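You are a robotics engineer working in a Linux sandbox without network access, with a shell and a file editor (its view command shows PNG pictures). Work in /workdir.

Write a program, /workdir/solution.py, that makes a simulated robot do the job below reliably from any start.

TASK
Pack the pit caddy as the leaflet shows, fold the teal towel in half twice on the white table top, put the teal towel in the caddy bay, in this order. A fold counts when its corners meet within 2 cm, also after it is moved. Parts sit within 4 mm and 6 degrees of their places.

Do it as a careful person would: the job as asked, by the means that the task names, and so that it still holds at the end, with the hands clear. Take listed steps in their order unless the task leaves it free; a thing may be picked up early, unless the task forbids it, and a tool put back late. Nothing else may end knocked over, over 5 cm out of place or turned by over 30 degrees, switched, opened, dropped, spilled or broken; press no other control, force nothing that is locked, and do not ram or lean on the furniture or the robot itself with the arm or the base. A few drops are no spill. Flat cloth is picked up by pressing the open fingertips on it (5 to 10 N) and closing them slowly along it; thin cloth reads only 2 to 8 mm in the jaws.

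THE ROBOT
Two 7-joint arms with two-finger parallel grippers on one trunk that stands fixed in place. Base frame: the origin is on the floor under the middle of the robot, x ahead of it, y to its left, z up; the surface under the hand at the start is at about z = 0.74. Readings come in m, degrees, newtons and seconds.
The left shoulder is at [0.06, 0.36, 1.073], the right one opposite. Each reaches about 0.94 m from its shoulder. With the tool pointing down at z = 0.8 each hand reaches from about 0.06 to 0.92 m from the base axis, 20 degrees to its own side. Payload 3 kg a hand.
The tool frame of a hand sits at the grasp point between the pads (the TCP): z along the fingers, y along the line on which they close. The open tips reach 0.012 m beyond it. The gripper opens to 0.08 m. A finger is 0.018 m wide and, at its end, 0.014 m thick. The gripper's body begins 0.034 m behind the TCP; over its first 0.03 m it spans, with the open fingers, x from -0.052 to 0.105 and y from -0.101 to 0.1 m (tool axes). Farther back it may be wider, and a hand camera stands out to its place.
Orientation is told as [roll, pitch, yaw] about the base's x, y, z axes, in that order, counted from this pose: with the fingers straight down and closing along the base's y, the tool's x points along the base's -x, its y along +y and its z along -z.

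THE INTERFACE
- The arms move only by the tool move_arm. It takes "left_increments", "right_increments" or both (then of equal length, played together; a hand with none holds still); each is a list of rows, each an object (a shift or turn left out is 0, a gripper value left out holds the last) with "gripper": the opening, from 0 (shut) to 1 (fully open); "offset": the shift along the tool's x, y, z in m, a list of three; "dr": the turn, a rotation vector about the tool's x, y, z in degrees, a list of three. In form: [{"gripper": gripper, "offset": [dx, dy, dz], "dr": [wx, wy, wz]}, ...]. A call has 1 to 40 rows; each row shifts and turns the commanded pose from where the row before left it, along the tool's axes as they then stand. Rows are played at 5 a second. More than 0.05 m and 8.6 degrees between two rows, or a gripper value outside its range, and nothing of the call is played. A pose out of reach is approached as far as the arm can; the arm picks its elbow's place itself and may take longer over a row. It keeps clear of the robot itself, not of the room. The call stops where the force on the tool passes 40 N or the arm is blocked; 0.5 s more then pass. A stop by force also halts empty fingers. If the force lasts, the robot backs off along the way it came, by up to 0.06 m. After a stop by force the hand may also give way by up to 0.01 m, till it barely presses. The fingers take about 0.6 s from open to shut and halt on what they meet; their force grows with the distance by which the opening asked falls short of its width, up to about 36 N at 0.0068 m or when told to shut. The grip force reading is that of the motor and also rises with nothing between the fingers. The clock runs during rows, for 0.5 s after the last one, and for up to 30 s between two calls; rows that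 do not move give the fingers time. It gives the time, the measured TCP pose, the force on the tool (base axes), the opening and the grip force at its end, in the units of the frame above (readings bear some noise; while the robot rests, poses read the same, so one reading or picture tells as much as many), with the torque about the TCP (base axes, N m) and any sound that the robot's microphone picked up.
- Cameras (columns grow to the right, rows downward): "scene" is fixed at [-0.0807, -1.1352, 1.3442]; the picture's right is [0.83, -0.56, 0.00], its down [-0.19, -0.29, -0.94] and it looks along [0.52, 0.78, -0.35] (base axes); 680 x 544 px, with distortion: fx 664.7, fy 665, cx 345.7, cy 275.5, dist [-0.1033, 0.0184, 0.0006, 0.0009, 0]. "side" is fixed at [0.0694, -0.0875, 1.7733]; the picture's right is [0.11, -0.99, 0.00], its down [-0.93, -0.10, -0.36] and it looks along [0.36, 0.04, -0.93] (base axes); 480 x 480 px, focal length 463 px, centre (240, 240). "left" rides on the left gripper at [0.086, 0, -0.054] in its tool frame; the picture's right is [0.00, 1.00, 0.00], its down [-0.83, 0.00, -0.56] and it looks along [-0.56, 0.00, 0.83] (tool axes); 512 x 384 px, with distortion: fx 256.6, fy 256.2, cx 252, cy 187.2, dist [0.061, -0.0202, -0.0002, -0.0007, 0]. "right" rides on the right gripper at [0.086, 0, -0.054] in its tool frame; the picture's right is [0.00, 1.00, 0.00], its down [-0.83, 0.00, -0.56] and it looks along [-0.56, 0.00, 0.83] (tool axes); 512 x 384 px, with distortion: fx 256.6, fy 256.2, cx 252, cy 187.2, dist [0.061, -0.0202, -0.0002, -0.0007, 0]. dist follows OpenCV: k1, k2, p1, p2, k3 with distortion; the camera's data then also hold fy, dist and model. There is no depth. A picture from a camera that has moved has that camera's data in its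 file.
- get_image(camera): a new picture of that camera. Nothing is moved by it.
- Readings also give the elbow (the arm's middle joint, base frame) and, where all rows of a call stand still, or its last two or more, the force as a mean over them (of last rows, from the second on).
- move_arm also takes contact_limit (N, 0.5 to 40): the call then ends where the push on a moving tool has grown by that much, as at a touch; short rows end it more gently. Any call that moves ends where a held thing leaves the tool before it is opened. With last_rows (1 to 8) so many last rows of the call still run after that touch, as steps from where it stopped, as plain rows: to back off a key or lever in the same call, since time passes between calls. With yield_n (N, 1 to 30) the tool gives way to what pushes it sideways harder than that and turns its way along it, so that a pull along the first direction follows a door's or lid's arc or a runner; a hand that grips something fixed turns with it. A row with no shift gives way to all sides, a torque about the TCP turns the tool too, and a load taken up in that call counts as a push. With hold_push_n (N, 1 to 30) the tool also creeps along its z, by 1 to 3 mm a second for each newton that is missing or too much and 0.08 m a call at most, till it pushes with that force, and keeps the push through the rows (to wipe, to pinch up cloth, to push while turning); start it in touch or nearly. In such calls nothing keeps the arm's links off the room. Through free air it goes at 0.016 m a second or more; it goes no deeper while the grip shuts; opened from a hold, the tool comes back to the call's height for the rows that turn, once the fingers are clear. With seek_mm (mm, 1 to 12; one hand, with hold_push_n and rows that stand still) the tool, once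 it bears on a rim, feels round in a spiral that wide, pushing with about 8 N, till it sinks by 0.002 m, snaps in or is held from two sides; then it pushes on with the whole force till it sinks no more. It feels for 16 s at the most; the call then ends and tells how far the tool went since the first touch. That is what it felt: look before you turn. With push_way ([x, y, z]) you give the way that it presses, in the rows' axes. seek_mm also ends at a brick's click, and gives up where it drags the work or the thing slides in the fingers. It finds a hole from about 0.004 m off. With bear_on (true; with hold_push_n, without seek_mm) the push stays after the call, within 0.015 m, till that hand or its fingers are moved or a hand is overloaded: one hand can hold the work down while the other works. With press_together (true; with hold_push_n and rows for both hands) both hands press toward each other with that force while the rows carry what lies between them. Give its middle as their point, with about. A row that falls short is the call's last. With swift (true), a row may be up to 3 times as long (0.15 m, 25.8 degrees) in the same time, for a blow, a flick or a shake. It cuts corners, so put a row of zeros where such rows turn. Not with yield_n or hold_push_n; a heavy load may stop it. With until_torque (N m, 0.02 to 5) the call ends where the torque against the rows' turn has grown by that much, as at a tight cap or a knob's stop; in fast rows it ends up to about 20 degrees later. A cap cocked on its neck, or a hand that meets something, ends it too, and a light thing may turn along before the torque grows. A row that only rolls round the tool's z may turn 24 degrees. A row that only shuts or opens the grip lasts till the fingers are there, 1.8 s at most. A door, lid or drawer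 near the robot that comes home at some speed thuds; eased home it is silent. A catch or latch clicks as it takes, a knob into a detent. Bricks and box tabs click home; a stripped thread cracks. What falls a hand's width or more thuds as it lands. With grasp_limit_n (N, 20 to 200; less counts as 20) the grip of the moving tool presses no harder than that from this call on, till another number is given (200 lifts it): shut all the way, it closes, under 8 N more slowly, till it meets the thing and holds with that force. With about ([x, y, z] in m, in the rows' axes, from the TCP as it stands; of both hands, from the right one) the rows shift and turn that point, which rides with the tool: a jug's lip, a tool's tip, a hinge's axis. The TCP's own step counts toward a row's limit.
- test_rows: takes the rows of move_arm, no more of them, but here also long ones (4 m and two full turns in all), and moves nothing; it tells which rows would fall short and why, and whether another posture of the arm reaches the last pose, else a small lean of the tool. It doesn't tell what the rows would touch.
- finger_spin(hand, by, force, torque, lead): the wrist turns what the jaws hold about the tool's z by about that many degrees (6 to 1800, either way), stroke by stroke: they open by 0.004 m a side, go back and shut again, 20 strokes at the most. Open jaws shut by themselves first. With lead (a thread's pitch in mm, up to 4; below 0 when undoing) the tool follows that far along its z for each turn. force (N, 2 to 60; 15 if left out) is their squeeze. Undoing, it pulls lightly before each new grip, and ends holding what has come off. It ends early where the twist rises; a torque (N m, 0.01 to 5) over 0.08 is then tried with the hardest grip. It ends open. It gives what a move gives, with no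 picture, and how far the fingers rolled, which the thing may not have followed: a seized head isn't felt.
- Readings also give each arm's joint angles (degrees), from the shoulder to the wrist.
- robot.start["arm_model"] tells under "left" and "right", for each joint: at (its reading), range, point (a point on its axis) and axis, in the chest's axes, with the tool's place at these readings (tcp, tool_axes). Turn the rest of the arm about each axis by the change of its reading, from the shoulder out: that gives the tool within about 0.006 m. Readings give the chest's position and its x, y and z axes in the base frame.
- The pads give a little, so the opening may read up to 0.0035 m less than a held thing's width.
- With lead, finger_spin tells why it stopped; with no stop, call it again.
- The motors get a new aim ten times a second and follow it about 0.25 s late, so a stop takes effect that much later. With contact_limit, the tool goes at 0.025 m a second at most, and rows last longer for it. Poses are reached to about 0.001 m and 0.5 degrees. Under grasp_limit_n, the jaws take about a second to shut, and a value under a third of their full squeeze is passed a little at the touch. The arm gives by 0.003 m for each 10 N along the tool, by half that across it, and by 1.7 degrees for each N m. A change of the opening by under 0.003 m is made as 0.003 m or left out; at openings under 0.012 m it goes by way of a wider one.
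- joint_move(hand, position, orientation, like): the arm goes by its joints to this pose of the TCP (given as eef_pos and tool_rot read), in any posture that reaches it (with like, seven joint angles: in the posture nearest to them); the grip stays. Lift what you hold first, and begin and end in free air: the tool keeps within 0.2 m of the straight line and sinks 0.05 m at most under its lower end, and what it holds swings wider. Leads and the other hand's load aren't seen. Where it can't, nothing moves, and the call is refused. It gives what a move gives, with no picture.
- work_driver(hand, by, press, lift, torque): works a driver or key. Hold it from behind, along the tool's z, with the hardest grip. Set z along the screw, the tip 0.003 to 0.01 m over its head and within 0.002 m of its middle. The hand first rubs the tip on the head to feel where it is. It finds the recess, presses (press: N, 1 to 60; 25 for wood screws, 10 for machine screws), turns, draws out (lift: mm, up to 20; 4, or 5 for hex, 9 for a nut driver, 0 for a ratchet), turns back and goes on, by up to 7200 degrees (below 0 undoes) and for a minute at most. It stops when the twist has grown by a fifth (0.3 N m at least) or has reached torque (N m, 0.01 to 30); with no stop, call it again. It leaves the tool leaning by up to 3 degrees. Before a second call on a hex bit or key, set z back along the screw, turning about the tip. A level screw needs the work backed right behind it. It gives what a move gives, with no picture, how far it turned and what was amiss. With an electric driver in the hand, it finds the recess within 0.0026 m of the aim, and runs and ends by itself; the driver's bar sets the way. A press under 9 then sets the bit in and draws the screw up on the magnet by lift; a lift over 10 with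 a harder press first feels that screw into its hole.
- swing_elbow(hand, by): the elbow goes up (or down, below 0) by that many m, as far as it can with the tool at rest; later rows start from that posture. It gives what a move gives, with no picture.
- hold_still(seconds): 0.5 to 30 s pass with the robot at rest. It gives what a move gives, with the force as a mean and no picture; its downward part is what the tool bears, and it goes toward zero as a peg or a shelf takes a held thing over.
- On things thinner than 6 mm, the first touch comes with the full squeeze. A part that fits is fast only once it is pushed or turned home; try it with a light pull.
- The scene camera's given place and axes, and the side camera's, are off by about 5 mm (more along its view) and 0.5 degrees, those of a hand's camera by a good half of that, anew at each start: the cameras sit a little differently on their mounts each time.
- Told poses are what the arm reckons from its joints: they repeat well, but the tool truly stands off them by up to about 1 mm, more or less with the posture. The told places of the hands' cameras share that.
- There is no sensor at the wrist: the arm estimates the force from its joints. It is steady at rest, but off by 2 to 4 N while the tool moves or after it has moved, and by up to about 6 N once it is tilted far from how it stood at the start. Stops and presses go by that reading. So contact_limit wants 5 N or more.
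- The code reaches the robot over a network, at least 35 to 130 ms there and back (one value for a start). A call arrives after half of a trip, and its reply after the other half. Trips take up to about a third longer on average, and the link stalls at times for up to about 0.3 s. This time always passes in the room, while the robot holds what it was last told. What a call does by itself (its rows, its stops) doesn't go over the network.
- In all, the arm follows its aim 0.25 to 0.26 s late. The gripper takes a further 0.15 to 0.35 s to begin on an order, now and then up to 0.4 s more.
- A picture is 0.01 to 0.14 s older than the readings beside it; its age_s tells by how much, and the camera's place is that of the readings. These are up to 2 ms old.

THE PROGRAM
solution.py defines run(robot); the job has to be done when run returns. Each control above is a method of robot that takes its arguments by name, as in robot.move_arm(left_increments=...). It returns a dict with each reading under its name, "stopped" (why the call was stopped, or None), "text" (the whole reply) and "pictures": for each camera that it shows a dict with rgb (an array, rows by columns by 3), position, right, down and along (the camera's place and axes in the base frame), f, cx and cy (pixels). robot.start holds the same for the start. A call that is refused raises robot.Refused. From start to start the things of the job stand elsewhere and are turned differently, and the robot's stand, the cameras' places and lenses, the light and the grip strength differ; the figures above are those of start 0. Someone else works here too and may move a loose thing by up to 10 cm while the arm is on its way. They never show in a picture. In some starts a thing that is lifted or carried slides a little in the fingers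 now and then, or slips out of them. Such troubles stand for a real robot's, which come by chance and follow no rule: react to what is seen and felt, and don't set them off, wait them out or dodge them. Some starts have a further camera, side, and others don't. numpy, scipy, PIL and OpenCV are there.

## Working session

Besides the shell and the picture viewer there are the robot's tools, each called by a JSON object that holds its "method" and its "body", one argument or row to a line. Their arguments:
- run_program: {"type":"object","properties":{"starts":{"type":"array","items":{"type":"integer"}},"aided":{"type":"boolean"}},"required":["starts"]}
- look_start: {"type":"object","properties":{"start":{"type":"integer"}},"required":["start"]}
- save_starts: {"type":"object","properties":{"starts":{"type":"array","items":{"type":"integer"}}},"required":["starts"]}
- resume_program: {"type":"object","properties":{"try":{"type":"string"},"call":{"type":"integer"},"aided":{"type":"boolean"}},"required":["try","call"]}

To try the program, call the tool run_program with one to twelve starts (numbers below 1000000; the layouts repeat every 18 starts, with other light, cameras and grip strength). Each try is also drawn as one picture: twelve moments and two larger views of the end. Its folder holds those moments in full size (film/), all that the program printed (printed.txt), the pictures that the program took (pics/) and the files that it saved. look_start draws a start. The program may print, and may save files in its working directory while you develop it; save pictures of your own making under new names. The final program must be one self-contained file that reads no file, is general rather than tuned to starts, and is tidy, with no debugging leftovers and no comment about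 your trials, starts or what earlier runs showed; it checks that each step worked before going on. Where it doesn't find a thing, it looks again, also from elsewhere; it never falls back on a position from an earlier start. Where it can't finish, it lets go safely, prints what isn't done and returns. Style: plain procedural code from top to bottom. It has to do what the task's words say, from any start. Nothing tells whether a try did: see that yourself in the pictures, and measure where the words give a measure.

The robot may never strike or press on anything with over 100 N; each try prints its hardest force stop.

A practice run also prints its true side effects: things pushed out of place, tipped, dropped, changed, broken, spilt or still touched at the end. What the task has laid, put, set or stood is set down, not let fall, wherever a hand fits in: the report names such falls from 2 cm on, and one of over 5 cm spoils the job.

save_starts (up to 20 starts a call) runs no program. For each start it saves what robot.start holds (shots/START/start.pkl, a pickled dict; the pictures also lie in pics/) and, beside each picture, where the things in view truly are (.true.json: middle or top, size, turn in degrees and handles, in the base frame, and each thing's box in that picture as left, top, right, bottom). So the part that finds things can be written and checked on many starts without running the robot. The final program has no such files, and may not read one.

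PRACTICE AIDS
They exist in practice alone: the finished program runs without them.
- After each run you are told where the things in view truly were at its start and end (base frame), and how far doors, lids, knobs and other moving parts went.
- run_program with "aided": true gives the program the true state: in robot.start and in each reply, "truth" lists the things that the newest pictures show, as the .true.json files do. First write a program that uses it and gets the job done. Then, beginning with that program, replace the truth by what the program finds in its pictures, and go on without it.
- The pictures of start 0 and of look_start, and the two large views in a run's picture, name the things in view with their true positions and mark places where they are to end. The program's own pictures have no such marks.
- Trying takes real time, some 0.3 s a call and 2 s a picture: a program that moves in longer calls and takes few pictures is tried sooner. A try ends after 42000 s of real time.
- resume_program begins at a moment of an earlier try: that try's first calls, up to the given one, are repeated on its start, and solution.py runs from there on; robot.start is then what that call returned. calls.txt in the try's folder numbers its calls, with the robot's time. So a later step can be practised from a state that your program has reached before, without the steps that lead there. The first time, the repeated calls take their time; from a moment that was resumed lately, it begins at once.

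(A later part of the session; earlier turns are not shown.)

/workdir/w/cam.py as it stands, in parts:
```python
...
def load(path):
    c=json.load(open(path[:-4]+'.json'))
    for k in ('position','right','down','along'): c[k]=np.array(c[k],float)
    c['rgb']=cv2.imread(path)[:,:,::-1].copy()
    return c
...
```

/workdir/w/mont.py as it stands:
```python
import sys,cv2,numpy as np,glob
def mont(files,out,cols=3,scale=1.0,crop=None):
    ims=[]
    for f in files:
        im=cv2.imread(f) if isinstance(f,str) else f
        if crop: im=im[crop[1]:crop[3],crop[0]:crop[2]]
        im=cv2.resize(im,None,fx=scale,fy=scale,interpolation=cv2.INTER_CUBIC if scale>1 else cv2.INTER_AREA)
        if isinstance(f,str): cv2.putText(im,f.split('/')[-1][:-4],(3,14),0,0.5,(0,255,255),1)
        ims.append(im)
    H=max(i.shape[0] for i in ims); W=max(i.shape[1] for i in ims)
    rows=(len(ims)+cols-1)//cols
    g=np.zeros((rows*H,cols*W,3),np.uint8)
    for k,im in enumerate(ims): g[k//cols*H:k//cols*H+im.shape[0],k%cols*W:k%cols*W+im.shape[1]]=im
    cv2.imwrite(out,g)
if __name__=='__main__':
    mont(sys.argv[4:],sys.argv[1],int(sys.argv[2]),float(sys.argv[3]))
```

```bash
cd /workdir && cat src/d_world.py src/h_towel_see.py src/y_run.py
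```

```text
# ---------------------------------------------------------------- the things and their shapes

BOTTLE_COLOURS = ("purple", "green", "yellow", "red")
CADDY_HALF = np.array([0.1478, 0.1277])
CADDY_CORNER, RIM_HEIGHT, FOOT_HEIGHT, FOOT_INSET = 0.012, 0.0355, 0.0015, 0.002
CADDY_WALL, CADDY_FLOOR, CADDY_DIVIDER = 0.037, 0.004, 0.042
POST, POST_TOP = np.array([0.094, 0.088]), 0.118
SOCKETS, SOCKET_TOP = (np.array([0.094, -0.016]), np.array([0.094, -0.058])), 0.036
RINGS = {"yellow": np.array([0.120, 0.028]), "red": np.array([0.068, 0.028]),
         "purple": np.array([0.120, -0.102]), "green": np.array([0.068, -0.102])}
RING_TOP, RING_RADII = 0.028, (0.0144, 0.0180)
BAY, BAY_HALF = np.array([-0.052, 0.0]), np.array([0.092, 0.124])
WHEEL_RADIUS, WHEEL_HEIGHT = 0.029, 0.025
DISH_RADIUS = 0.022
PACK_SIZE, PACK_ROUNDING = np.array([0.025, 0.047, 0.096]), 0.0004
LABEL = np.array([[-0.0202, 0.036], [0.0202, 0.036], [0.0202, 0.0865], [-0.0202, 0.0865]])
BAND, CAP = (0.030, 0.050), (0.058, 0.074)
HEIGHTS = {"wheel": WHEEL_HEIGHT, "pack": 0.096, "bottle": 0.088}
LEAFLET_HALF, LEAFLET_SLOPE = 0.21, np.array([0.150, 0.263])


def placed(frame, points):
    """Points of a thing that stands on the table at frame (x, y, yaw), in the base frame."""
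    return np.asarray(points, float) @ turn(frame[2]).T + [frame[0], frame[1], state["table"]]


def in_caddy(spot, height=0.0):
    return placed(state["caddy"], [spot[0], spot[1], height])


def caddy_spots(points):
    """Where these points lie over the caddy's floor."""
    return (np.asarray(points)[..., :2] - state["caddy"][:2]) @ turn(state["caddy"][2])[:2, :2]


def span(low, high, gap):
    return np.linspace(low, high, int(np.ceil((high - low) / gap)) + 1)


def drum(radius, bottom, top):
    return np.vstack([arc(radius, z, count=max(4, int(radius / 0.0009))) for z in span(bottom, top, 0.007)])


def block(low, high, gap=0.007):
    return lattice(*[span(a, b, gap) for a, b in zip(low, high)])


def part_cloud(part):
    if part["kind"] == "wheel":
        points = np.vstack([drum(WHEEL_RADIUS, 0, WHEEL_HEIGHT), arc(0.015, WHEEL_HEIGHT, count=10)])
    elif part["kind"] == "pack":
        points = block(PACK_SIZE * [-0.5, -0.5, 0], PACK_SIZE * [0.5, 0.5, 1], 0.0085)
    else:
        points = np.vstack([drum(0.014, 0, 0.054), drum(0.009, 0.058, 0.074), drum(0.003, 0.081, 0.088)])
    return part["foot"] + points @ part["axes"].T


def caddy_cloud():
    u, v = CADDY_HALF
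    pieces = [block([x - 0.002, -v, 0.016], [x + 0.002, v, CADDY_WALL]) for x in (0.002 - u, CADDY_DIVIDER, u - 0.002)]
    pieces += [block([-u, y - 0.002, 0.016], [u, y + 0.002, CADDY_WALL]) for y in (0.002 - v, v - 0.002)]
    pieces += [drum(0.018, 0.02, RING_TOP) + np.r_[spot, 0] for spot in RINGS.values()]
    pieces += [block([-0.027, -0.016, SOCKET_TOP], [0.027, 0.016, SOCKET_TOP]) + np.r_[spot, 0] for spot in SOCKETS]
    pieces.append(drum(0.002, 0.01, POST_TOP) + np.r_[POST, 0])
    return placed(state["caddy"], np.vstack(pieces))


def leaflet_cloud():
    sheet = lattice(span(0, 1, 0.03), span(-LEAFLET_HALF, LEAFLET_HALF, 0.012))
    face = np.c_[sheet[:, 0] * LEAFLET_SLOPE[0], sheet[:, 1], sheet[:, 0] * LEAFLET_SLOPE[1]]
    stand = block([0.02, -LEAFLET_HALF, 0], [0.19, LEAFLET_HALF, 0.26], 0.02)
    stand = stand[stand[:, 2] * LEAFLET_SLOPE[0] < stand[:, 0] * LEAFLET_SLOPE[1]]
    return placed(state["leaflet"], np.vstack([face, stand]))


def make_seats():
    """The places in the caddy, in the leaflet's order."""
    seats = [("wheel", "dark", POST, CADDY_FLOOR + level * WHEEL_HEIGHT, POST_TOP) for level in range(4)]
    seats += [("pack", "blue", spot, CADDY_FLOOR, SOCKET_TOP) for spot in SOCKETS]
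    seats += [("bottle", colour, RINGS[colour], CADDY_FLOOR, RING_TOP) for colour in BOTTLE_COLOURS]
    return [dict(zip(("kind", "colour", "spot", "rest", "rim"), seat), filled=False) for seat in seats]


def seated(seat, frame=None):
    """The part as it sits in this seat, with the caddy at frame or where it was last seen."""
    frame = state["caddy"] if frame is None else frame
    return {"kind": seat["kind"], "colour": seat["colour"], "foot": placed(frame, [*seat["spot"], seat["rest"]]),
            "axes": turn(frame[2] + 90)}


def packed_clouds(frame=None):
    return [part_cloud(seated(seat, frame)) for seat in state["seats"] if seat["filled"]]


def obstacles(without=()):
    """Points on everything that stands on the table, except the given parts."""
    loose = [part_cloud(part) for part in state["parts"] if not any(part is other for other in without)]
    return np.vstack([caddy_cloud(), leaflet_cloud(), *state["heaps"].values(), *packed_clouds(), *loose])


# ---------------------------------------------------------------- seeing the towel

TOWEL_LONG, TOWEL_SHORT = 0.385, 0.272
OUTLINE_GAP = 0.002


def plan_view(views, name, low, high, gap, height=0.002):
    """A layer as seen from above on a level: one map for each view, NaN where it doesn't show."""
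    xs, ys = np.arange(low[0], high[0], gap), np.arange(low[1], high[1], gap)
    cells = lattice(xs, ys, [state["table"] + height])
    return np.array([sample(layer(view, name), project(view, cells)).reshape(len(xs), len(ys)) for view in views])


def towel_outline(views, low, high, gap=0.001, height=0.002):
    """The outline of the teal patch that the views agree on, counterclockwise; or None."""
    teal = np.nan_to_num(np.fmin.reduce(plan_view(views, "teal", low, high, gap, height)))
    teal = cv2.morphologyEx(cv2.GaussianBlur(teal, (0, 0), 0.8), cv2.MORPH_CLOSE, np.ones((5, 5), np.uint8))
    patches, _ = cv2.findContours(np.uint8(teal > 0.45), cv2.RETR_EXTERNAL, cv2.CHAIN_APPROX_NONE)
    patch = max(patches, key=cv2.contourArea, default=None)
    if patch is None or cv2.contourArea(patch) * gap ** 2 < 0.001:
        return None
    line = ndimage.gaussian_filter1d(patch[:, 0, ::-1] * gap + np.asarray(low)[:2], 1.5, axis=0, mode="wrap")
    line = line[::int(np.sign(area_of(line)))]
    along = np.r_[0, np.cumsum(length(np.diff(line, axis=0)))]
    return np.c_[tuple(np.interp(np.arange(0, along[-1], OUTLINE_GAP), along, line[:, k]) for k in (0, 1))]


def area_of(outline):
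    return np.sum(outline[:, 0] * np.roll(outline[:, 1], -1) - outline[:, 1] * np.roll(outline[:, 0], -1)) / 2


def left_of(way):
    return np.asarray(way)[..., ::-1] * [-1, 1]


def straight_run(points):
    """The line along which these points set out: a point on it, its way, and how far they keep to it."""
    for count in range(8, min(len(points), 30), 2):
        middle = points[2:count].mean(axis=0)
        way = unit((points[2:count] - middle).T @ np.arange(count - 2))
        if count > 8 and np.abs((points[2:count] - middle) @ left_of(way)).max() > 0.0015:
            break
        run = middle, way, count * OUTLINE_GAP
    return run


def corners_of(outline):
    """The outline's pointed places, each with a score for how much it looks like a corner of the towel."""
    ahead, behind = np.roll(outline, -8, axis=0) - outline, outline - np.roll(outline, 8, axis=0)
    bend = wrap(heading(ahead) - heading(behind))
    corners = []
    for index in np.flatnonzero((bend > 45) & (bend == ndimage.maximum_filter1d(bend, 17, mode="wrap"))):
        onward = np.roll(outline, -index, axis=0)
        (a, way_a, run_a), (b, way_b, run_b) = straight_run(onward), straight_run(np.roll(onward[::-1], 1, axis=0))
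        angle = (heading(way_b) - heading(way_a)) % 360
        tip = outline[index]
        bluntness = 0.01
        if 20 < angle < 150:
            meeting = a + way_a * np.linalg.solve(np.c_[way_a, -way_b], b - a)[0]
            bluntness = length(outline - meeting).min()
            tip = meeting if bluntness < 0.005 else tip
        score = (np.exp(-((angle - 90) / 16) ** 2) * ramp(bluntness, 0.007, 0.003)
                 * (0.4 + 0.3 * ramp(run_a, 0.016, 0.05) + 0.3 * ramp(run_b, 0.016, 0.05)))
        corners.append({"tip": tip, "inward": direction(heading(way_a) + angle / 2), "angle": angle,
                        "score": score, "index": index})
    return corners


def edge_between(outline, first, second):
    """How straight the outline runs from one corner to the other, from 0 to 1."""
    stretch = np.roll(outline, -first["index"], axis=0)[:(second["index"] - first["index"]) % len(outline)]
    off = (stretch - first["tip"]) @ left_of(unit(second["tip"] - first["tip"]))
    return ramp(np.abs(off).max(), 0.035, 0.012)


def rectangle_of(outline):
    """The four corners of the outline's straight sides, counterclockwise from a long side; and its worst stray."""
    corners = cv2.boxPoints(cv2.minAreaRect(np.float32(outline))).astype(float)
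    corners = corners[::int(np.sign(area_of(corners)))]
    if length(corners[1] - corners[0]) < length(corners[2] - corners[1]):
        corners = np.roll(corners, 1, axis=0)
    for _ in range(3):
        normals = left_of(unit(np.roll(corners, -1, axis=0) - corners))
        off = dot(outline[:, None] - corners, normals)
        side = off.argmin(axis=1)
        lines = [cv2.fitLine(np.float32(outline[side == k] * 1000), cv2.DIST_HUBER, 0, 0.01, 0.01).ravel()
                 for k in range(4) if np.sum(side == k) > 5]
        if len(lines) < 4:
            break
        corners = np.array([a[2:] + a[:2] * np.linalg.lstsq(np.c_[a[:2], -b[:2]], b[2:] - a[2:], rcond=None)[0][0]
                            for a, b in zip(np.roll(lines, 1, axis=0), lines)], float) / 1000
    missing = length(outline[:, None] - corners).min(axis=0).max()
    return corners, max(np.abs(off.min(axis=1)).max(), missing * 0.7)


def work_area():
    """The low and high corner of the part of the table where the towel is looked for."""
    x, y = state["walls"] - ROOM
    return np.array([x - 0.30, y - 0.95]), np.array([x + 0.48, y + 0.2])


def chart_table(views):
    """Notes the other heap of cloth, and for each spot of the table how much room it has round it."""
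    low, high = work_area()
    cells = lattice(np.arange(low[0], high[0], 0.01), np.arange(low[1], high[1], 0.01), [state["table"]])
    state["heaps"] = {"shirt": heap_cloud(views, "yellow", cells[cells[:, 1] < state["caddy"][1] - 0.25], 0.14)}
    bare = np.maximum(*[np.nan_to_num(plan_view(views, name, low, high, 0.01)).max(axis=0) for name in ("white", "teal")])
    bare = ndimage.binary_closing(bare > 0.4, iterations=2)
    to_things = cKDTree(obstacles()[:, :2]).query(cells[:, :2])[0].reshape(bare.shape)
    state["room"] = np.minimum(ndimage.distance_transform_edt(bare) * 0.02, to_things)


def room_at(spots):
    return np.nan_to_num(sample(state["room"].T, (spots[..., :2] - work_area()[0]) / 0.01))


def stand_back(robot):
    """Takes the hands up and away from each other."""
    aims, ways = state["aim"], {}
    for hand in HANDS:
        above = np.r_[aims[hand][:2], max(aims[hand][2], state["table"] + SAFE_HEIGHT), aims[hand][3:]]
        gap = aims[hand][:2] - aims[OTHER[hand]][:2]
        aside = above + np.r_[unit(gap) * max(0.3 - length(gap), 0) / 2, 0, 0, 0, 0]
        ways[hand] = [above, aside if clearance(aside, 0.08, obstacles()) > 0.01 else above]
    if move(robot, ways):
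        for hand in HANDS * 2:
            go(robot, hand, np.r_[ways[hand][1][:2], aims[hand][2:]], ways[hand][1], step=0.02)


def see_towel(robot):
    """Looks over the table with both hands; returns the towel's outline and the views."""
    x, y = state["walls"] - ROOM
    stand_back(robot)
    for ahead, aside, pitch in ((0.52, -0.38, 20), (0.48, -0.42, 5), (0.45, -0.25, 30)):
        hop(robot, {hand: np.array([ahead, y + aside + 0.17 * SIDE[hand], state["table"] + 0.36, 0, pitch, 0])
                    for hand in HANDS}, opening=0.08)
        for hand in HANDS:
            note(robot.swing_elbow(hand=hand, by=0.2))
        views = [look(robot, hand) for hand in HANDS]
        outline = towel_outline(views, *work_area())
        if outline is not None:
            chart_table(views)
            return outline, views
    raise Unfinished("the towel was not found")


def run(robot):
    state.update(aim={}, pose={}, width={}, mount={}, table=0.74, seats=make_seats(), parts=[], heaps={})
    note(robot.start)
    try:
        first_looks(robot)
        pack_caddy(robot)
    except Unfinished as trouble:
        print("Not done:", trouble)
    hop(robot, {hand: rest_pose(hand) for hand in HANDS}, opening=0.08)
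```

```bash
cd /workdir && cat src/i_towel.py w/dev.py w/exp.py w/e1.py w/show.sh
```

```text
# ---------------------------------------------------------------- handling the towel

NIP_OPENING, NIP_PUSH, FINGERTIP = 0.04, 6, np.array([0.018, 0.014, 0.012])
NIP_PITCHES = (0, -15)


def fingertips_down(spot, yaw, pitch):
    """The poses at which the lowest line of the fingertips lies on the table, midway over the spot."""
    spot, yaw, pitch = np.asarray(spot, float), np.asarray(yaw, float), np.asarray(pitch, float)
    edge, (cos, sin) = np.sign(pitch) * FINGERTIP[0] / 2, np.moveaxis(direction(pitch), -1, 0)
    place = spot - direction(yaw) * (edge * cos - FINGERTIP[2] * sin)[..., None]
    height = state["table"] + FINGERTIP[2] * cos + edge * sin
    return np.stack(np.broadcast_arrays(place[..., 0], place[..., 1], height, 0.0, pitch, yaw), -1)


def abreast(goals, starts=None):
    """Ways to the goals on which two hands swing round each other, so that neither crosses the other's place."""
    ways = {hand: segment((starts or state["aim"])[hand], goal, 5) for hand, goal in goals.items()}
    if len(goals) == 2:
        middles, gaps = (ways["left"] + ways["right"])[:, :2] / 2, (ways["left"] - ways["right"])[[0, -1], :2]
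        halves = direction(90 + segment(*wrap(heading(gaps) - 90), 5)) * segment(*length(gaps), 5)[:, None] / 2
        for hand in goals:
            ways[hand][:, :2] = middles + SIDE[hand] * halves
    return {hand: way[1:] for hand, way in ways.items()}


def corner_nip(hand, corner, closing, across, pitch):
    """The pose for pinching a corner with the fingers closing along that heading.

    The camera is on the outer side, if across is the heading from the right hand to the left one.
    """
    spot = corner["tip"] + 0.017 * corner["inward"] + direction(closing) * (NIP_OPENING + FINGERTIP[1]) / 2
    usual = across - 90 - 90 * SIDE[hand]
    return fingertips_down(spot, wrist_yaw(hand, spot, usual + wrap(closing - 90 - usual, 180))[0], pitch)


def closings_for(corner, wanted):
    """Headings along which both fingertips come to lie on a corner, the nearest to the wanted one first."""
    middle, half = heading(corner["inward"]), min(corner["angle"] / 2, 45)
    best = np.clip(wrap(wanted - middle), -half, half)
    return [middle + off for off in (best, *sorted((-half, 0, half), key=lambda off: abs(off - best))[1:])]


def free_hands(poses, cloud, opening=NIP_OPENING):
    return all(clearance(raised(pose, 0.003), opening, cloud) > 0.012 for pose in poses)


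def nip(robot, hand, pose):
    """Presses the open fingertips on the cloth, pinches it up and takes them off the table."""
    go(robot, hand, raised(pose, 0.03), step=0.03)
    trust_readings(hand)
    if go(robot, hand, raised(pose, 0.005), contact_limit=8) == "out of reach":
        return False
    for _ in range(4):
        openings = np.arange(state["width"][hand] - 0.008, -0.008, -0.008).clip(0)
        rows = [{}] * 3 + [{"gripper": float(opening / 0.08)} for opening in openings] + [{}]
        reply = robot.move_arm(**{hand + "_increments": rows}, hold_push_n=NIP_PUSH,
                               push_way=(-UP @ tool_axes(pose)).tolist(), grasp_limit_n=200)
        note(reply, exact=[hand])
        if not reply["stopped"]:
            break
    go(robot, hand, raised(state["aim"][hand], 0.006), opening=0)
    return has_cloth(hand)


def has_cloth(hand):
    return 0.0013 < state["width"][hand] < 0.03


def take_corner(robot, hand, corner, closing, across, pitch):
    """Looks at a corner from near and pinches it; returns the way out of the cloth in the tool's y, or 0."""
    for _ in range(2):
        outline = towel_outline([look(robot, hand)], corner["tip"] - 0.1, corner["tip"] + 0.1)
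        near = [other for other in ([] if outline is None else corners_of(outline))
                if length(other["tip"] - corner["tip"]) < 0.025]
        if not near:
            return 0
        corner = min(near, key=lambda other: length(other["tip"] - corner["tip"]) - 0.01 * other["score"])
        pose = corner_nip(hand, corner, closings_for(corner, closing)[0], across, pitch)
        pose[5] = state["aim"][hand][5] + wrap(pose[5] - state["aim"][hand][5])
        outward = -np.sign(direction(closing) @ direction(pose[5] + 90))
        go(robot, hand, raised(pose, 0.08))
        if nip(robot, hand, pose):
            return outward
        set_jaws(robot, hand, NIP_OPENING)
        go(robot, hand, raised(pose, 0.12))
    return 0


def pair_merit(outline, first, second):
    """How much it promises to lift the towel by these two corners; the ends of a long side are best."""
    gap = second["tip"] - first["tip"]
    aimed = max(abs(abs(wrap(heading(way) - heading(corner["inward"]))) - corner["angle"] / 2)
                for corner, way in ((first, gap), (second, -gap)))
    edge = max(edge_between(outline, first, second), edge_between(outline, second, first))
    side = (np.exp(-((length(gap) - TOWEL_LONG) / 0.025) ** 2) + 0.5 * np.exp(-((length(gap) - TOWEL_SHORT) / 0.025) ** 2))
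    return (np.sqrt((first["score"] + 0.1) * (second["score"] + 0.1)) * (1 + side * (edge + ramp(aimed, 35, 15)))
            * (0.5 if length(gap) > TOWEL_LONG + 0.03 else 1))


def plan_pair(robot, outline, corners, cloud):
    """Two corners that the hands can pinch together: for each hand its corner, closing, across and pitch."""
    plans = []
    for left in corners:
        for right in corners:
            gap = left["tip"] - right["tip"]
            if length(gap) < 0.1 or abs(wrap(heading(gap) - 90)) > 115:
                continue
            inward = left_of(unit(gap))
            inward *= np.sign(inward @ (left["inward"] + right["inward"] + 10 * (outline.mean(axis=0) - left["tip"])))
            options = {hand: [(corner, closing, 90 + wrap(heading(gap) - 90), pitch)
                              for closing in closings_for(corner, heading(inward)) for pitch in NIP_PITCHES]
                       for hand, corner in zip(HANDS, (left, right))}
            poses = {hand: np.array([corner_nip(hand, *option) for option in options[hand]]) for hand in HANDS}
            picks = np.int32(lattice(range(6), range(6)))
            loads = effort({hand: np.stack([poses[hand][pick], raised(poses[hand][pick], 0.12)], 1)
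                            for hand, pick in zip(HANDS, picks.T)})
            merit = pair_merit(outline, left, right)
            plans += [(merit * (1 - 0.4 * load) * 0.85 ** np.count_nonzero(pick > 1),
                       {hand: options[hand][k] for hand, k in zip(HANDS, pick)})
                      for pick, load in zip(picks, loads) if load < 1]
    return first_workable(robot, plans, cloud)


def plan_single(robot, corners, cloud):
    """A corner that one hand can pinch."""
    plans = []
    for hand in HANDS:
        for corner in corners:
            for closing in closings_for(corner, heading(corner["inward"])):
                for across, pitch in lattice([90, 270], NIP_PITCHES):
                    pose = corner_nip(hand, corner, closing, across, pitch)
                    load = effort({hand: np.array([pose, raised(pose, 0.12)])})
                    if load < 1:
                        plans.append(((corner["score"] + 0.1) * (1 - 0.4 * load), {hand: (corner, closing, across, pitch)}))
    return first_workable(robot, plans, cloud)


def approach(poses):
    """The ways on which the hands, from high over the table, come to hover over these poses."""
    high = {hand: at_height(pose, 0.28) for hand, pose in poses.items()}
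    starts = {hand: state["aim"][hand] for hand in poses}
    if len(poses) == 2:
        across = wrap(heading(poses["left"] - poses["right"]) - 90)
        starts = {hand: np.r_[starts[hand][:3], poses[hand][3:5], np.clip(poses[hand][5] - across, *(
            [-45, 45] - np.array(90 * SIDE[hand])))] for hand in poses}
    ways = abreast(high, starts)
    return {hand: np.array([starts[hand], *ways[hand], raised(pose, 0.12)]) for hand, pose in poses.items()}


def first_workable(robot, plans, cloud):
    tests = 0
    for merit, plan in sorted(plans, key=lambda entry: -entry[0]):
        poses = {hand: corner_nip(hand, *option) for hand, option in plan.items()}
        if tests < 12 and free_hands(poses.values(), cloud):
            tests += 1
            if len(plan) == 1:
                hop(robot, {OTHER[hand]: rest_pose(OTHER[hand]) for hand in plan})
            ways = approach(poses)
            if effort(ways) < 1.05 and in_reach(robot, {hand: [*ways[hand], raised(poses[hand], 0.003)] for hand in plan}):
                return merit, plan
    return 0.0, None


def lay_ways(frames, pitches, spacing, hang):
    """The hands' ways for laying down cloth that hangs this far, drawing it out as it lands.

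    A frame gives the middle of the laid cloth, the heading square to the line between the hands,
    and whether the hands travel along that heading (1) or against it (-1).
    """
    course = np.array([[0, hang + 0.015], [0, hang - 0.004], [0.3 * hang, 0.83 * hang], [1.12 * hang, 0.012]])
    ahead, ways = direction(frames[:, 2:3]), {}
    for hand, pitch in pitches.items():
        spots = (frames[:, None, :2] + ahead * (frames[:, 3:] * (course[:, 0] - 0.6 * hang))[..., None]
                 + left_of(ahead) * SIDE[hand] * spacing / 2)
        yaw = wrist_yaw(hand, frames, frames[:, 2] - 90 * SIDE[hand])[0]
        ways[hand] = fingertips_down(spots, yaw[:, None], pitch) + course[:, 1:] * np.eye(6)[2]
    return ways


def plan_lay(robot, hands, spacing, hang, lead, backward=0.5):
    """The best ways along which the hands can lay the cloth on the bare table, or None."""
    x, y = state["walls"] - ROOM
    headings = np.arange(-60, 61, 10) if len(hands) == 2 else np.arange(-180, 180, 15)
    frames = lattice(span(x - 0.12, x + 0.24, 0.02), span(y - 0.6, y - 0.24, 0.02), headings, [-1, 1])
    ahead = direction(frames[:, 2:3])
    rim = lattice([-0.5, -0.25, 0, 0.25, 0.5], [-0.5, 0, 0.5]) * [hang + 0.08, max(spacing + 0.05, 0.14)]
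    room = room_at(frames[:, None, :2] + ahead * rim[:, :1] + left_of(ahead) * rim[:, 1:]).min(axis=1)
    frames, room = frames[room > 0.01], room[room > 0.01]
    cost = 4 * np.maximum(0.08 - room, 0) + backward * (frames[:, 3] != lead)
    cost += 0.002 * np.abs(wrap(frames[:, 2] + 90 * len(hands), 180))
    plans = []
    for pitches in lattice(*[NIP_PITCHES] * len(hands)) if len(frames) else ():
        ways = lay_ways(frames, dict(zip(hands, pitches)), spacing, hang)
        loads = effort(ways)
        plans += [(cost[k] + max(loads[k], 0.3) - 0.002 * pitches.sum(), {hand: ways[hand][k] for hand in hands})
                  for k in np.flatnonzero(loads < 1.1)]
    cloud, tests = obstacles(), 0
    for _, ways in sorted(plans, key=lambda entry: entry[0])[:600]:
        if tests < 12 and all(free_hands(way[:0:-1], cloud) for way in ways.values()):
            tests += 1
            lead_in = abreast({hand: way[0] for hand, way in ways.items()})
            ways = {hand: np.vstack([lead_in[hand], way[1:]]) for hand, way in ways.items()}
            if in_reach(robot, ways):
                return ways
    return None


def hang_up(robot, hands, height):
    """Lifts what the hands hold and brings it over the middle of the free table."""
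    aims = state["aim"]
    move(robot, {hand: [raised(aims[hand], 0.03)] for hand in hands}, step=0.015)
    move(robot, {hand: [at_height(aims[hand], 0.2 if len(hands) == 2 else height)] for hand in hands}, step=0.025)
    if len(hands) == 2:
        half = max(length(aims["left"][:2] - aims["right"][:2]), 0.17) / 2
        y = state["walls"][1] - ROOM[1] - 0.4
        move(robot, abreast({hand: np.array([0.5, y + SIDE[hand] * half, state["table"] + height, 0, -15, -90 * SIDE[hand]])
                             for hand in hands}), step=0.03)


def pull_taut(robot, widest):
    """Moves the hands apart till the cloth between them is straight; returns their fingertips' distance."""
    def apart(by, **options):
        way = np.r_[unit((state["aim"]["left"] - state["aim"]["right"])[:2]), 0, 0, 0, 0]
        move(robot, {hand: [state["aim"][hand] + way * SIDE[hand] * by / 2] for hand in HANDS}, **options)

    def spacing():
        tips = [state["pose"][hand][:3] + tool_axes(state["pose"][hand]) @ [0, 0, 0.006] for hand in HANDS]
        return length(tips[0] - tips[1])

    apart(widest - spacing(), step=0.005, contact_limit=5)
    apart(-0.008)
    return spacing()


def lay_down(robot, ways):
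    return (move(robot, {hand: way[:-2] for hand, way in ways.items()}, step=0.025)
            or move(robot, {hand: way[-2:] for hand, way in ways.items()}, step=0.015))


def leave_cloth(robot, hands):
    for hand in hands:
        set_jaws(robot, hand, 0.03)
    move(robot, {hand: [raised(state["aim"][hand], 0.06)] for hand in hands}, step=0.02)


def spread_once(robot, outline):
    """Lifts the towel by two corners, or else by one, and lays it out again."""
    cloud, corners = obstacles(), corners_of(outline)
    merit, plan = plan_pair(robot, outline, corners, cloud)
    if plan is None or merit < 0.5 * max(corner["score"] for corner in corners) - 0.15:
        plan = plan_single(robot, corners, cloud)[1]
    if plan is None:
        raise Unfinished("the towel lies out of reach")
    if move(robot, approach({hand: corner_nip(hand, *option) for hand, option in plan.items()}), opening=NIP_OPENING):
        return
    outward = {hand: take_corner(robot, hand, *option) for hand, option in plan.items()}
    hands = [hand for hand in plan if outward[hand]]
    if len(hands) < len(plan):
        return leave_cloth(robot, hands)
    hang_up(robot, hands, 0.40 if len(hands) == 2 else 0.46)
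    spacing = pull_taut(robot, 0.46) if len(hands) == 2 else 0.0
    hang = 0.42 if not spacing else (TOWEL_LONG if spacing < 0.285 else TOWEL_SHORT) - 0.054
    for share in (1.0, 0.9, 0.75, 0.5):
        ways = plan_lay(robot, hands, spacing, hang * share, outward[hands[0]] * SIDE[hands[0]])
        if ways:
            lay_down(robot, ways)
            break
    leave_cloth(robot, hands)


# ---------------- DEV instrumentation (not part of the final program)
import pickle as _pk, time as _tm, traceback as _tb, sys as _sys
np.set_printoptions(suppress=True, precision=4, linewidth=250)
_D = {"n": 0, "depth": 0, "looks": 0}
def _fmt(x):
    if isinstance(x, dict):
        if "foot" in x: return "<%s %s %s z%s y%.0f%s>" % (x["colour"], x["kind"], (x["foot"]*1000).round(1), np.degrees(x["axes"][:2,2]).round(1), heading(x["axes"][:,0]), " s%.2f" % x["score"] if "score" in x else "")
        if "raw" in x: return "view%s" % x.get("id", "")
        if "spot" in x: return "seat(%s %s %.3f)" % (x["colour"], x["kind"], x["rest"])
        return "{" + ",".join("%s:%s" % (k, _fmt(v)) for k, v in x.items()) + "}"
    if isinstance(x, np.ndarray): return str(x.round(4)) if x.size < 13 else "arr%s" % (x.shape,)
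    if isinstance(x, (list, tuple)): return "[" + ", ".join(map(_fmt, x[:12])) + "]"
    if isinstance(x, (float, np.floating)): return "%.4g" % x
    if hasattr(x, "move_arm"): return ""
    return str(x)
def log(*a):
    with open("log.txt", "a") as f: f.write("%4d %6.1f %s%s\n" % (_D["n"], state.get("reply", {}).get("t", 0), " " * _D["depth"], " ".join(map(_fmt, a))))
def _wrap(name, args=True, pre=False, extra=None):
    f = globals().get(name)
    if f is None: return
    def g(*a, **k):
        if pre: log(">", name, *(a if args else ()))
        _D["depth"] += 1; t = _tm.process_time()
        try: r = f(*a, **k)
        finally: _D["depth"] -= 1
        log(name, *(a if args and not pre else ()), "->", r, *(extra() if extra else ()), "cpu%.1f" % (_tm.process_time() - t) if _tm.process_time() - t > 1 else "")
        return r
    globals()[name] = g
_look = look
def look(robot, hand):
    v = _look(robot, hand); _D["looks"] += 1; v["id"] = "%d%s" % (_D["n"], hand[0])
    p = _D["pic"]
    with open("looks.pkl", "ab") as f:
        _pk.dump(dict(n=_D["n"], hand=hand, by=_sys._getframe(1).f_code.co_name, pic={k: x for k, x in p.items() if k != "rgb"}, png=cv2.imencode(".png", p["rgb"])[1], pose=v["pose"], width=state["width"][hand], mount=state["mount"].get(hand), truth=_D.get("truth"),
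                      state={k: x for k, x in state.items() if k not in ("views", "reply", "heaps")}), f)
    return v
class _Robot:
    def __init__(s, r): s.r = r; s.start = r.start; s.Refused = r.Refused
    def __getattr__(s, name):
        f = getattr(s.r, name)
        def g(**k):
            _D["n"] += 1
            try: r = f(**k)
            except s.Refused as e: log("REFUSED", name, str(e)[:200]); raise
            if "truth" in r: _D["truth"] = r["truth"]
            if name == "get_image": _D["pic"] = r["pictures"][k["camera"]]
            elif name == "swing_elbow": log("SWING", k, r["left_elbow"], r["right_elbow"])
            elif name == "test_rows":
                if "fall short" in r["text"]: log("short:", r["text"][:130].replace("\n", " "))
            else:
                snd = [l for l in r["text"].splitlines() if "sound" in l.lower() or "heard" in l.lower()]
                extra = [l for l in r["text"].splitlines() if "out of reach" in l or (l.split(":")[0] not in r and not l.startswith(("chest", "left_", "right_", "t:")))]
                if extra and not r.get("stopped"): log("TEXT", " | ".join(extra)[:400])
                if r.get("stopped") or snd or "contact_limit" in k or "hold_push_n" in k:
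                    log("STOP" if r.get("stopped") else "move", str(r.get("stopped")).replace("the force on the tool changed by as much as was asked","touch")[:330], snd, *[(h[0], np.array(r[h + "_eef_pos"]), np.array(r[h + "_force"]), r[h + "_gripper_width"], *((np.array(r[h + "_torque"]), np.array(r[h + "_tool_rot"])) if "hold_push_n" in k else ())) for h in HANDS if h + "_increments" in k])
            return r
        return g
for _n in ("find_caddy", "find_leaflet", "find_mount", "nothing_moved", "in_reach"): _wrap(_n, args=False)
for _n in ("refit_caddy",): _wrap(_n)
for _n in ("check_grip", "set_jaws"): _wrap(_n)
_wrap("plan_transfer", args=False)
for _n in ("fill_seat", "pick_up", "insert", "shift", "set_down"): _wrap(_n, pre=True)
_wrap("survey", extra=lambda: (len(state["views"]), state["parts"]))
_pl = part_likeness
def part_likeness(views, part, *a, **k):
    r = _pl(views, part, *a, **k)
    if _sys._getframe(1).f_code.co_name in ("pick_up", "fill_seat") or (_sys._getframe(1).f_code.co_name == "nothing_moved" and r < 0.5): log("likeness", views, part, r)
    return r
_run = run
def run(robot):
    try: _run(_Robot(robot))
    except Exception: log(_tb.format_exc()); print(_tb.format_exc()[-600:])
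    log("END", [s["filled"] for s in state["seats"]]); _pk.dump({k: x for k, x in state.items() if k not in ("views", "reply")}, open("state.pkl", "wb"))
    print("calls", _D["n"], "looks", _D["looks"], "filled", sum(s["filled"] for s in state["seats"]))
for _n in ("plan_pair", "plan_single", "plan_lay"): _wrap(_n, args=False)
for _n in ("pull_taut", "hang_up", "nip"): _wrap(_n)
_wrap("take_corner", args=False)
def plane_img(v, lo, hi, res=.001):
    P = np.stack(np.broadcast_arrays(np.arange(hi[0], lo[0], -res)[:, None], np.arange(hi[1], lo[1], -res)[None], .742), -1)
    uv = project(v, P).astype(np.float32)
    return np.uint8(255 * np.clip(cv2.remap(v["rgb"], uv[..., 0], uv[..., 1], cv2.INTER_CUBIC)[:, :, ::-1] * .7, 0, 1) ** .7).copy()
def save_img(tag, im):
    _D["snaps"] = _D.get("snaps", 0) + 1; cv2.imwrite("s%02d_%s.png" % (_D["snaps"], tag), im)
def truth_corners():
    t = [t for t in (_D.get("truth") or []) if "towel" in t["name"]]
    return np.array(t[0]["own_corners"]) if t else None
def draw_outline(views, o, tag="see"):
    mid = (o.min(0) + o.max(0)) / 2; lo, hi, res = mid - .26, mid + .26, .0012
    im = plane_img(min(views, key=lambda v: length(v["at"][:2] - mid)), lo, hi, res)
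    px = lambda p: (int((hi[1] - p[1]) / res), int((hi[0] - p[0]) / res))
    for p in o[::2]: cv2.circle(im, px(p), 0, (0, 255, 255), -1)
    for c in corners_of(o):
        cv2.line(im, px(c["tip"]), px(c["tip"] + .03 * c["inward"]), (0, 0, 255), 1); cv2.putText(im, "%.2f" % c["score"], px(c["tip"] - .02 * c["inward"] + [0, .015]), 0, .45, (0, 0, 200), 1)
    tc = truth_corners()
    if tc is not None:
        for k, p in enumerate(tc): cv2.circle(im, px(p), 3, (255, 0, 255), 1); cv2.putText(im, str(k), px(p + [0, -.005, 0]), 0, .4, (255, 0, 255), 1)
        log("TRUE", tc.ravel(), np.array([length(tc[i] - tc[j]) for i, j in ((0, 1), (1, 2), (2, 3), (3, 0), (0, 2), (1, 3))]).round(3))
    cv2.putText(im, "n%d mid %.2f %.2f area %.4f" % (_D["n"], *mid, area_of(o)), (4, im.shape[0] - 6), 0, .45, (255, 0, 0), 1)
    save_img(tag, im)
_see = see_towel
def see_towel(robot):
    o, views = _see(robot); draw_outline(views, o); return o, views


# ---------------- experiment harness: resume from a packed state
def _packed_state(robot):
    import glob as _g
    best = None
    for f in sorted(_g.glob("/workdir/ckpt/*.pkl")):
        s = _pk.load(open(f, "rb"))
        if s["_id"] == CKPT: best = s
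    state.update(best); state["aim"] = {}
    note(robot.start)
    _D["truth"] = robot.start.get("truth")
def towel_truth():
    return [t for t in (_D.get("truth") or []) if "towel" in t["name"]]
def snap(robot, tag="", cams=("scene", "side")):
    for c in cams:
        try: r = robot.get_image(camera=c)
        except Exception as e: continue
        _D["snaps"] = _D.get("snaps", 0) + 1
        cv2.imwrite("s%02d_%s_%s.png" % (_D["snaps"], tag, c), r["pictures"][c]["rgb"][:, :, ::-1])
    log("SNAP", tag)
def run(robot):
    r = _Robot(robot)
    try:
        _packed_state(r); experiment(r)
    except Exception: log(_tb.format_exc()); print(_tb.format_exc()[-600:])
    _pk.dump({k: x for k, x in state.items() if k not in ("views", "reply")}, open("state.pkl", "wb"))
def tpinch(robot, hand, xy, yaw, opening=0.04, pitch=0, push=7, n=8):
    pose = np.array([xy[0], xy[1], 0.74 + 0.012, 0, pitch, yaw], float)
    hop(robot, {hand: raised(pose, 0.12)}, opening=opening)
    go(robot, hand, raised(pose, 0.012), step=0.03)
    rows = [{}] * 3 + [{"gripper": opening / 0.08 * (1 - (k + 1) / n)} for k in range(n)] + [{}] * 2
    r = robot.move_arm(**{hand + "_increments": rows}, hold_push_n=push, push_way=(tool_axes(pose).T @ -UP).tolist(), grasp_limit_n=200)
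    note(r, exact=(hand,))
def hsnap(robot, hand, tag):
    v = look(robot, hand); _D["snaps"] = _D.get("snaps", 0) + 1
    cv2.imwrite("s%02d_%s_%s.png" % (_D["snaps"], tag, hand), v["raw"][:, :, ::-1]); return v
def own(robot, k=None):
    robot.get_image(camera="side")
    c = np.array(towel_truth()[0]["own_corners"]); return c if k is None else c[k]
def pair(x, z, y0, half, pitch=0):
    return {"left": np.r_[x, y0 + half, z, 0, pitch, -90], "right": np.r_[x, y0 - half, z, 0, pitch, 90]}
def both(robot, poses, **k):
    return move(robot, {h: [p[h] for p in poses] for h in HANDS}, **k)
def top(robot, tag="t", x=0.45, y=-0.24):
    hop(robot, {"left": np.r_[0.44, 0.3, 1.08, 0, 20, 0], "right": np.r_[x + .1, y, 1.12, 0, 34, 0]}, opening=0.08)
    hsnap(robot, "right", tag); snap(robot, tag, ("side",))
def stretch(robot, x, z, y0, h0, hmax=0.24):
    both(robot, [pair(x, z, y0, h0)], step=0.03)
    both(robot, [pair(x, z, y0, hmax)], step=0.005, contact_limit=5)
    return (state["pose"]["left"][1] - state["pose"]["right"][1]) / 2
def edge_pinch(robot, hand, c, other, inside, along=0.018, inward=0.02, w=0.05, **k):
    e = unit((other - c)[:2]); n = np.array([-e[1], e[0]]); n *= np.sign(n @ (inside - c)[:2])
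    xy = c[:2] + along * e + inward * n
    tpinch(robot, hand, xy, wrist_yaw(hand, xy, heading(e))[0], w, n=10, **k)
def home(robot):
    for h in HANDS:
        hop(robot, {h: np.r_[0.5, 0.1 if h == "left" else -0.4, 1.05, 0, 0, -30 * SIDE[h]]})
        note(robot.swing_elbow(hand=h, by=0.2))
def lean(p, deg):
    """fingers lean toward +x by deg"""
    return {h: pose_from(q[:3], turn(0, -deg) @ tool_axes(q)) for h, q in p.items()}
def pinch2(robot, hand, xy, inward, w, roll=0, push=7, n=10, pitch=0, flip=0):
    """inward: unit vector from the edge into the cloth; roll>0 lowers the outer finger"""
    yaw = wrist_yaw(hand, xy, heading(inward) - 90 + flip)[0]
    pose = np.array([xy[0], xy[1], 0.752, 0, pitch, yaw], float)
    ax = np.cross(np.r_[inward, 0], UP)
    pose = pose_from(pose[:3], Rotation.from_rotvec(ax * roll, degrees=True).as_matrix() @ tool_axes(pose)); pose[5] = yaw
    hop(robot, {hand: raised(pose, 0.05)}, opening=w)
    go(robot, hand, raised(pose, 0.008), step=0.02)
    rows = [{}] * 4 + [{"gripper": w / 0.08 * (1 - (k + 1) / n)} for k in range(n)] + [{}] * 2
    note(robot.move_arm(**{hand + "_increments": rows}, hold_push_n=push, push_way=(tool_axes(pose).T @ -UP).tolist(), grasp_limit_n=200), exact=(hand,))
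    return pose
def unjam(robot):
    go(robot, "right", state["aim"]["right"] + [0.12, -0.1, 0.1, 0, 0, 0])
    hop(robot, {"left": rest_pose("left")})
    hop(robot, {"right": np.r_[0.55, -0.35, 1.0, 0, 0, 0]}); note(robot.swing_elbow(hand="right", by=0.2))
def nip_rows(w, slide=0.0, n=10):
    return [{}] * 4 + [{"gripper": w / 0.08 * (1 - (k + 1) / n), "offset": [0, slide / n, 0]} for k in range(n)] + [{}] * 2
def nip_both(robot, poses, w=0.04, push=7):
    hop(robot, {h: raised(p, 0.10) for h, p in poses.items()}, opening=w)
    for h in poses: note(robot.swing_elbow(hand=h, by=0.2))
    move(robot, {h: [raised(p, 0.010)] for h, p in poses.items()}, step=0.03)
    for h, p in poses.items():
        note(robot.move_arm(**{h + "_increments": nip_rows(w)}, hold_push_n=push, push_way=(tool_axes(p).T @ -UP).tolist(), grasp_limit_n=200), exact=(h,))
def report(robot, tag):
    snap(robot, tag, ("side",)); c = np.array(towel_truth()[0]["own_corners"])
    log("DIST", tag, np.array([length(c[i] - c[j]) for i, j in ((0, 1), (1, 2), (2, 3), (3, 0), (0, 2), (1, 3))]))
CKPT = 0
V = [dict(), dict(w=0.06), dict(pitch=-15), dict(twist=20), dict(), dict(push=10), dict(pitch=30), dict(inset=0.035), dict(), dict(timed=1)]
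def trial(robot, hand, k, w=0.04, pitch=0, twist=0, push=6, inset=0.017, timed=0):
    c = own(robot)[:, :2]; a = unit(c[2] - c[1]); b = left_of(a) * np.sign(left_of(a) @ (c[0] - c[1])) * (1 if k == 1 else -1)
    spot = c[k] + inset * unit(a + b) + a * (w + 0.014) / 2
    yaw = heading(a) - 90 + 180
    pose = fingertips_down(spot, yaw, pitch * (1 if k == 0 else 1)); down = (-UP @ tool_axes(pose))
    go(robot, hand, raised(state["aim"][hand], 0.04), raised(pose, 0.04), opening=w); trust_readings(hand); go(robot, hand, raised(pose, 0.005))
    n = int(round(w / 0.004))
    rows = [{"gripper": w / 0.08 * (1 - (i + 1) / n), "dr": (down * twist / 4 * (i < 4)).tolist(), "offset": [0.0002 * timed * (-1) ** i, 0, 0]} for i in range(n)]
    r = robot.move_arm(right_increments=[{}] * 3 + rows + [{}], hold_push_n=push, push_way=down.tolist(), grasp_limit_n=200)
    note(r, exact=[hand]); res = state["width"][hand], state["pose"][hand][2], str(r["stopped"])[40:90]
    hsnap(robot, hand, "p%d" % k)
    out = tool_axes(state["pose"][hand]).T @ np.r_[-a, 0]
    r = robot.move_arm(right_increments=[{"gripper": g / 0.08, "offset": (out * 0.003).tolist()} for g in np.linspace(0.01, w + 0.005, 6)], hold_push_n=5, push_way=down.tolist()); note(r, exact=[hand])
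    return res
def experiment(robot):
    hop(robot, {"left": rest_pose("left")})
    for v in V:
        for k in (0, 1):
            log("RES", k, v, trial(robot, "right", k, **v))
    see_towel(robot)
#!/bin/bash
# show.sh [cols] [scale] [glob]: log + montage of the newest run
d=$(ls -d /workdir/runs/* | tail -1); cd $d; echo $d; cut -c1-${W:-420} log.txt | tail -${N:-40}
python3 /workdir/w/mont.py /workdir/w/a.png ${1:-3} ${2:-0.8} ${3:-s??_*.png}
```

```bash
cd /workdir && cat src/f_survey.py && python3 - <<'E'
import json,glob
for i in range(0,18,3):
    t=json.load(open(glob.glob(f'shots/{i}/pics/*scene.true.json')[0]))
    t=t if isinstance(t,list) else t.get('things',t)
    print(i,[x for x in t if 'towel' in x['name']])
E
```

```text
# ---------------------------------------------------------------- looking round

OTHER = {"left": "right", "right": "left"}
SAFE_HEIGHT = 0.30
ROOM = np.array([0.46, 0.30])  # The hands stay this near to the caddy ahead and to the left, where walls stand.


def rest_pose(hand):
    """Where a hand waits, out of the other one's way."""
    y = max(0.42, state["caddy"][1] + 0.05) if hand == "left" else -0.52
    return np.array([0.44, y, state["table"] + 0.34, 0, 20, 0])


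def hop(robot, goals, **options):
    """Moves hands to their poses, straight up first where they are low."""
    ways = {}
    for hand, goal in goals.items():
        here = state["aim"][hand]
        ways[hand] = [np.r_[here[:2], max(here[2], min(goal[2], state["table"] + SAFE_HEIGHT)), here[3:]], goal]
    return move(robot, ways, **options)


def first_looks(robot):
    """Calibrates the hands' cameras and finds the caddy and the leaflet."""
    views = []
    for left_y, right_y in ((0.33, -0.20), (0.55, -0.05), (0.10, -0.45)):
        hop(robot, {hand: [0.52, y, state["table"] + 0.38, 0, 25, 0] for hand, y in zip(HANDS, (left_y, right_y))},
            opening=0.08)
        for hand in HANDS:
            if hand not in state["mount"]:
                view = make_view(robot.get_image(camera=hand)["pictures"][hand])
                mount, share = find_mount(view, state["pose"][hand])
                if share > 0.6:
                    state["mount"][hand] = mount
            views.append(look(robot, hand))
        state["caddy"] = find_caddy(views[-2:])
        if state["caddy"] is not None and len(state["mount"]) == 2:
            break
    if state["caddy"] is None:
        raise Unfinished("the caddy was not found")
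    x, y = state["caddy"][:2]
    state["walls"] = np.array([x, y]) + ROOM
    views = []
    for aside in (-0.05, 0.08, -0.2):
        hop(robot, {"left": [x + 0.08, y + aside, state["table"] + 0.33, 0, -25, 0], "right": rest_pose("right")})
        views.append(look(robot, "left"))
        state["leaflet"] = find_leaflet(views)
        if state["leaflet"] is not None:
            return
    raise Unfinished("the leaflet was not found")


def follow_caddy(view, search=True):
    """Measures the caddy anew in this view; False if it can't be made out."""
    frame, share = refit_caddy([view], state["caddy"])
    if share < 0.55:
        frame = find_caddy([view]) if search else None
    if frame is not None:
        state["caddy"] = frame
    return frame is not None


def viewpoints():
    """Hands and poses from which to look over the table, the most telling first."""
    x, y = state["caddy"][:2]
    spots = [("left", 0.09, -0.22, 0, 30, 0), ("right", 0.06, -0.56, 15, 20, 0), ("left", 0.19, -0.12, 0, 22, 0),
             ("left", 0.10, -0.34, 0, 22, -25), ("left", 0.10, 0.08, 0, 25, 0), ("right", 0.16, -0.42, 0, 20, 25)]
    return [(hand, np.array([x + ahead, y + aside, state["table"] + 0.33, *angles]))
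            for hand, ahead, aside, *angles in spots]


def look_from(robot, hand, pose):
    hop(robot, {hand: pose, OTHER[hand]: rest_pose(OTHER[hand])}, opening=0.08)
    return look(robot, hand)


def table_cells(gap):
    """Points on the table round the caddy and on the floor of its bay."""
    x, y = state["caddy"][:2]
    cells = block([x - 0.24, y - 0.64, state["table"]], [x + 0.48, y + 0.34, state["table"]], gap)
    spots = caddy_spots(cells)
    in_bay = (np.abs(spots - BAY) < BAY_HALF - 0.01).all(axis=1)
    cells[in_bay, 2] += CADDY_FLOOR
    ahead, aside = ((cells[:, :2] - state["leaflet"][:2]) @ turn(state["leaflet"][2])[:2, :2]).T
    on_leaflet = (ahead > -0.005) & (np.abs(aside) < LEAFLET_HALF)
    return cells[(in_bay | (np.abs(spots) > CADDY_HALF + 0.01).any(axis=1)) & ~on_leaflet]


def survey(robot):
    """Finds the caddy, the parts that are still loose and the heaps of cloth."""
    wanted = Counter((seat["kind"], seat["colour"]) for seat in state["seats"] if not seat["filled"])
    views, found = [], {}
    for hand, pose in viewpoints():
        view = look_from(robot, hand, pose)
        if not views:
            follow_caddy(view)
        views.append(covered(view, packed_clouds()))
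        cells = table_cells(0.004)
        for key, count in wanted.items():
            for some in (views, views[-1:]):
                if len(found.get(key, ())) < count:
                    found[key] = max(found.get(key, []), find_parts(some, *key, count, cells), key=len)
        if all(len(found[key]) == count for key, count in wanted.items()):
            break
    state["parts"] = [part for parts in found.values() for part in parts]
    state["heaps"]["towel"] = heap_cloud(views, "teal", table_cells(0.012), 0.075)
    state["views"] = views
0 [{'name': 'teal towel', 'centre': [0.697, -0.257, 0.759], 'corners': [[0.599, -0.251, 0.768], [0.67, -0.337, 0.766], [0.801, -0.264, 0.751], [0.756, -0.135, 0.741]], 'top_z': 0.805, 'own_corners': [[0.663, -0.213, 0.744], [0.61, -0.301, 0.741], [0.785, -0.3, 0.741], [0.756, -0.135, 0.741]], 'lies_open': 0.24, 'box': [385, 320, 477, 382]}]
3 [{'name': 'teal towel', 'centre': [0.721, 0.013, 0.76], 'corners': [[0.621, 0.012, 0.755], [0.654, -0.048, 0.741], [0.841, -0.044, 0.758], [0.827, 0.133, 0.741]], 'top_z': 0.805, 'own_corners': [[0.698, 0.044, 0.741], [0.654, -0.048, 0.741], [0.838, -0.044, 0.741], [0.827, 0.133, 0.741]], 'lies_open': 0.29, 'box': [402, 365, 610, 480]}]
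6 [{'name': 'teal towel', 'centre': [0.688, 0.023, 0.763], 'corners': [[0.627, 0.084, 0.755], [0.6, -0.009, 0.741], [0.793, -0.041, 0.741], [0.768, 0.109, 0.749]], 'top_z': 0.811, 'own_corners': [[0.676, 0.065, 0.75], [0.6, -0.009, 0.741], [0.793, -0.041, 0.741], [0.768, 0.109, 0.749]], 'lies_open': 0.22, 'box': [444, 304, 567, 375]}]
9 [{'name': 'teal towel', 'centre': [0.687, -0.143, 0.761], 'corners': [[0.617, -0.097, 0.766], [0.605, -0.196, 0.743], [0.802, -0.195, 0.751], [0.752, -0.027, 0.754]], 'top_z': 0.809, 'own_corners': [[0.659, -0.113, 0.741], [0.605, -0.196, 0.743], [0.79, -0.18, 0.741], [0.752, -0.027, 0.754]], 'lies_open': 0.25, 'box': [440, 339, 587, 431]}]
12 [{'name': 'teal towel', 'centre': [0.707, -0.195, 0.759], 'corners': [[0.6, -0.239, 0.741], [0.819, -0.283, 0.741], [0.809, -0.138, 0.741], [0.61, -0.151, 0.749]], 'top_z': 0.799, 'own_corners': [[0.666, -0.142, 0.741], [0.6, -0.239, 0.741], [0.827, -0.268, 0.741], [0.763, -0.109, 0.741]], 'lies_open': 0.26, 'box': [413, 309, 580, 397]}]
15 [{'name': 'teal towel', 'centre': [0.71, -0.162, 0.762], 'corners': [[0.618, -0.177, 0.741], [0.695, -0.242, 0.762], [0.828, -0.173, 0.751], [0.765, -0.031, 0.744]], 'top_z': 0.817, 'own_corners': [[0.676, -0.138, 0.741], [0.622, -0.22, 0.745], [0.807, -0.205, 0.741], [0.765, -0.031, 0.744]], 'lies_open': 0.26, 'box': [430, 290, 536, 396]}]
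```

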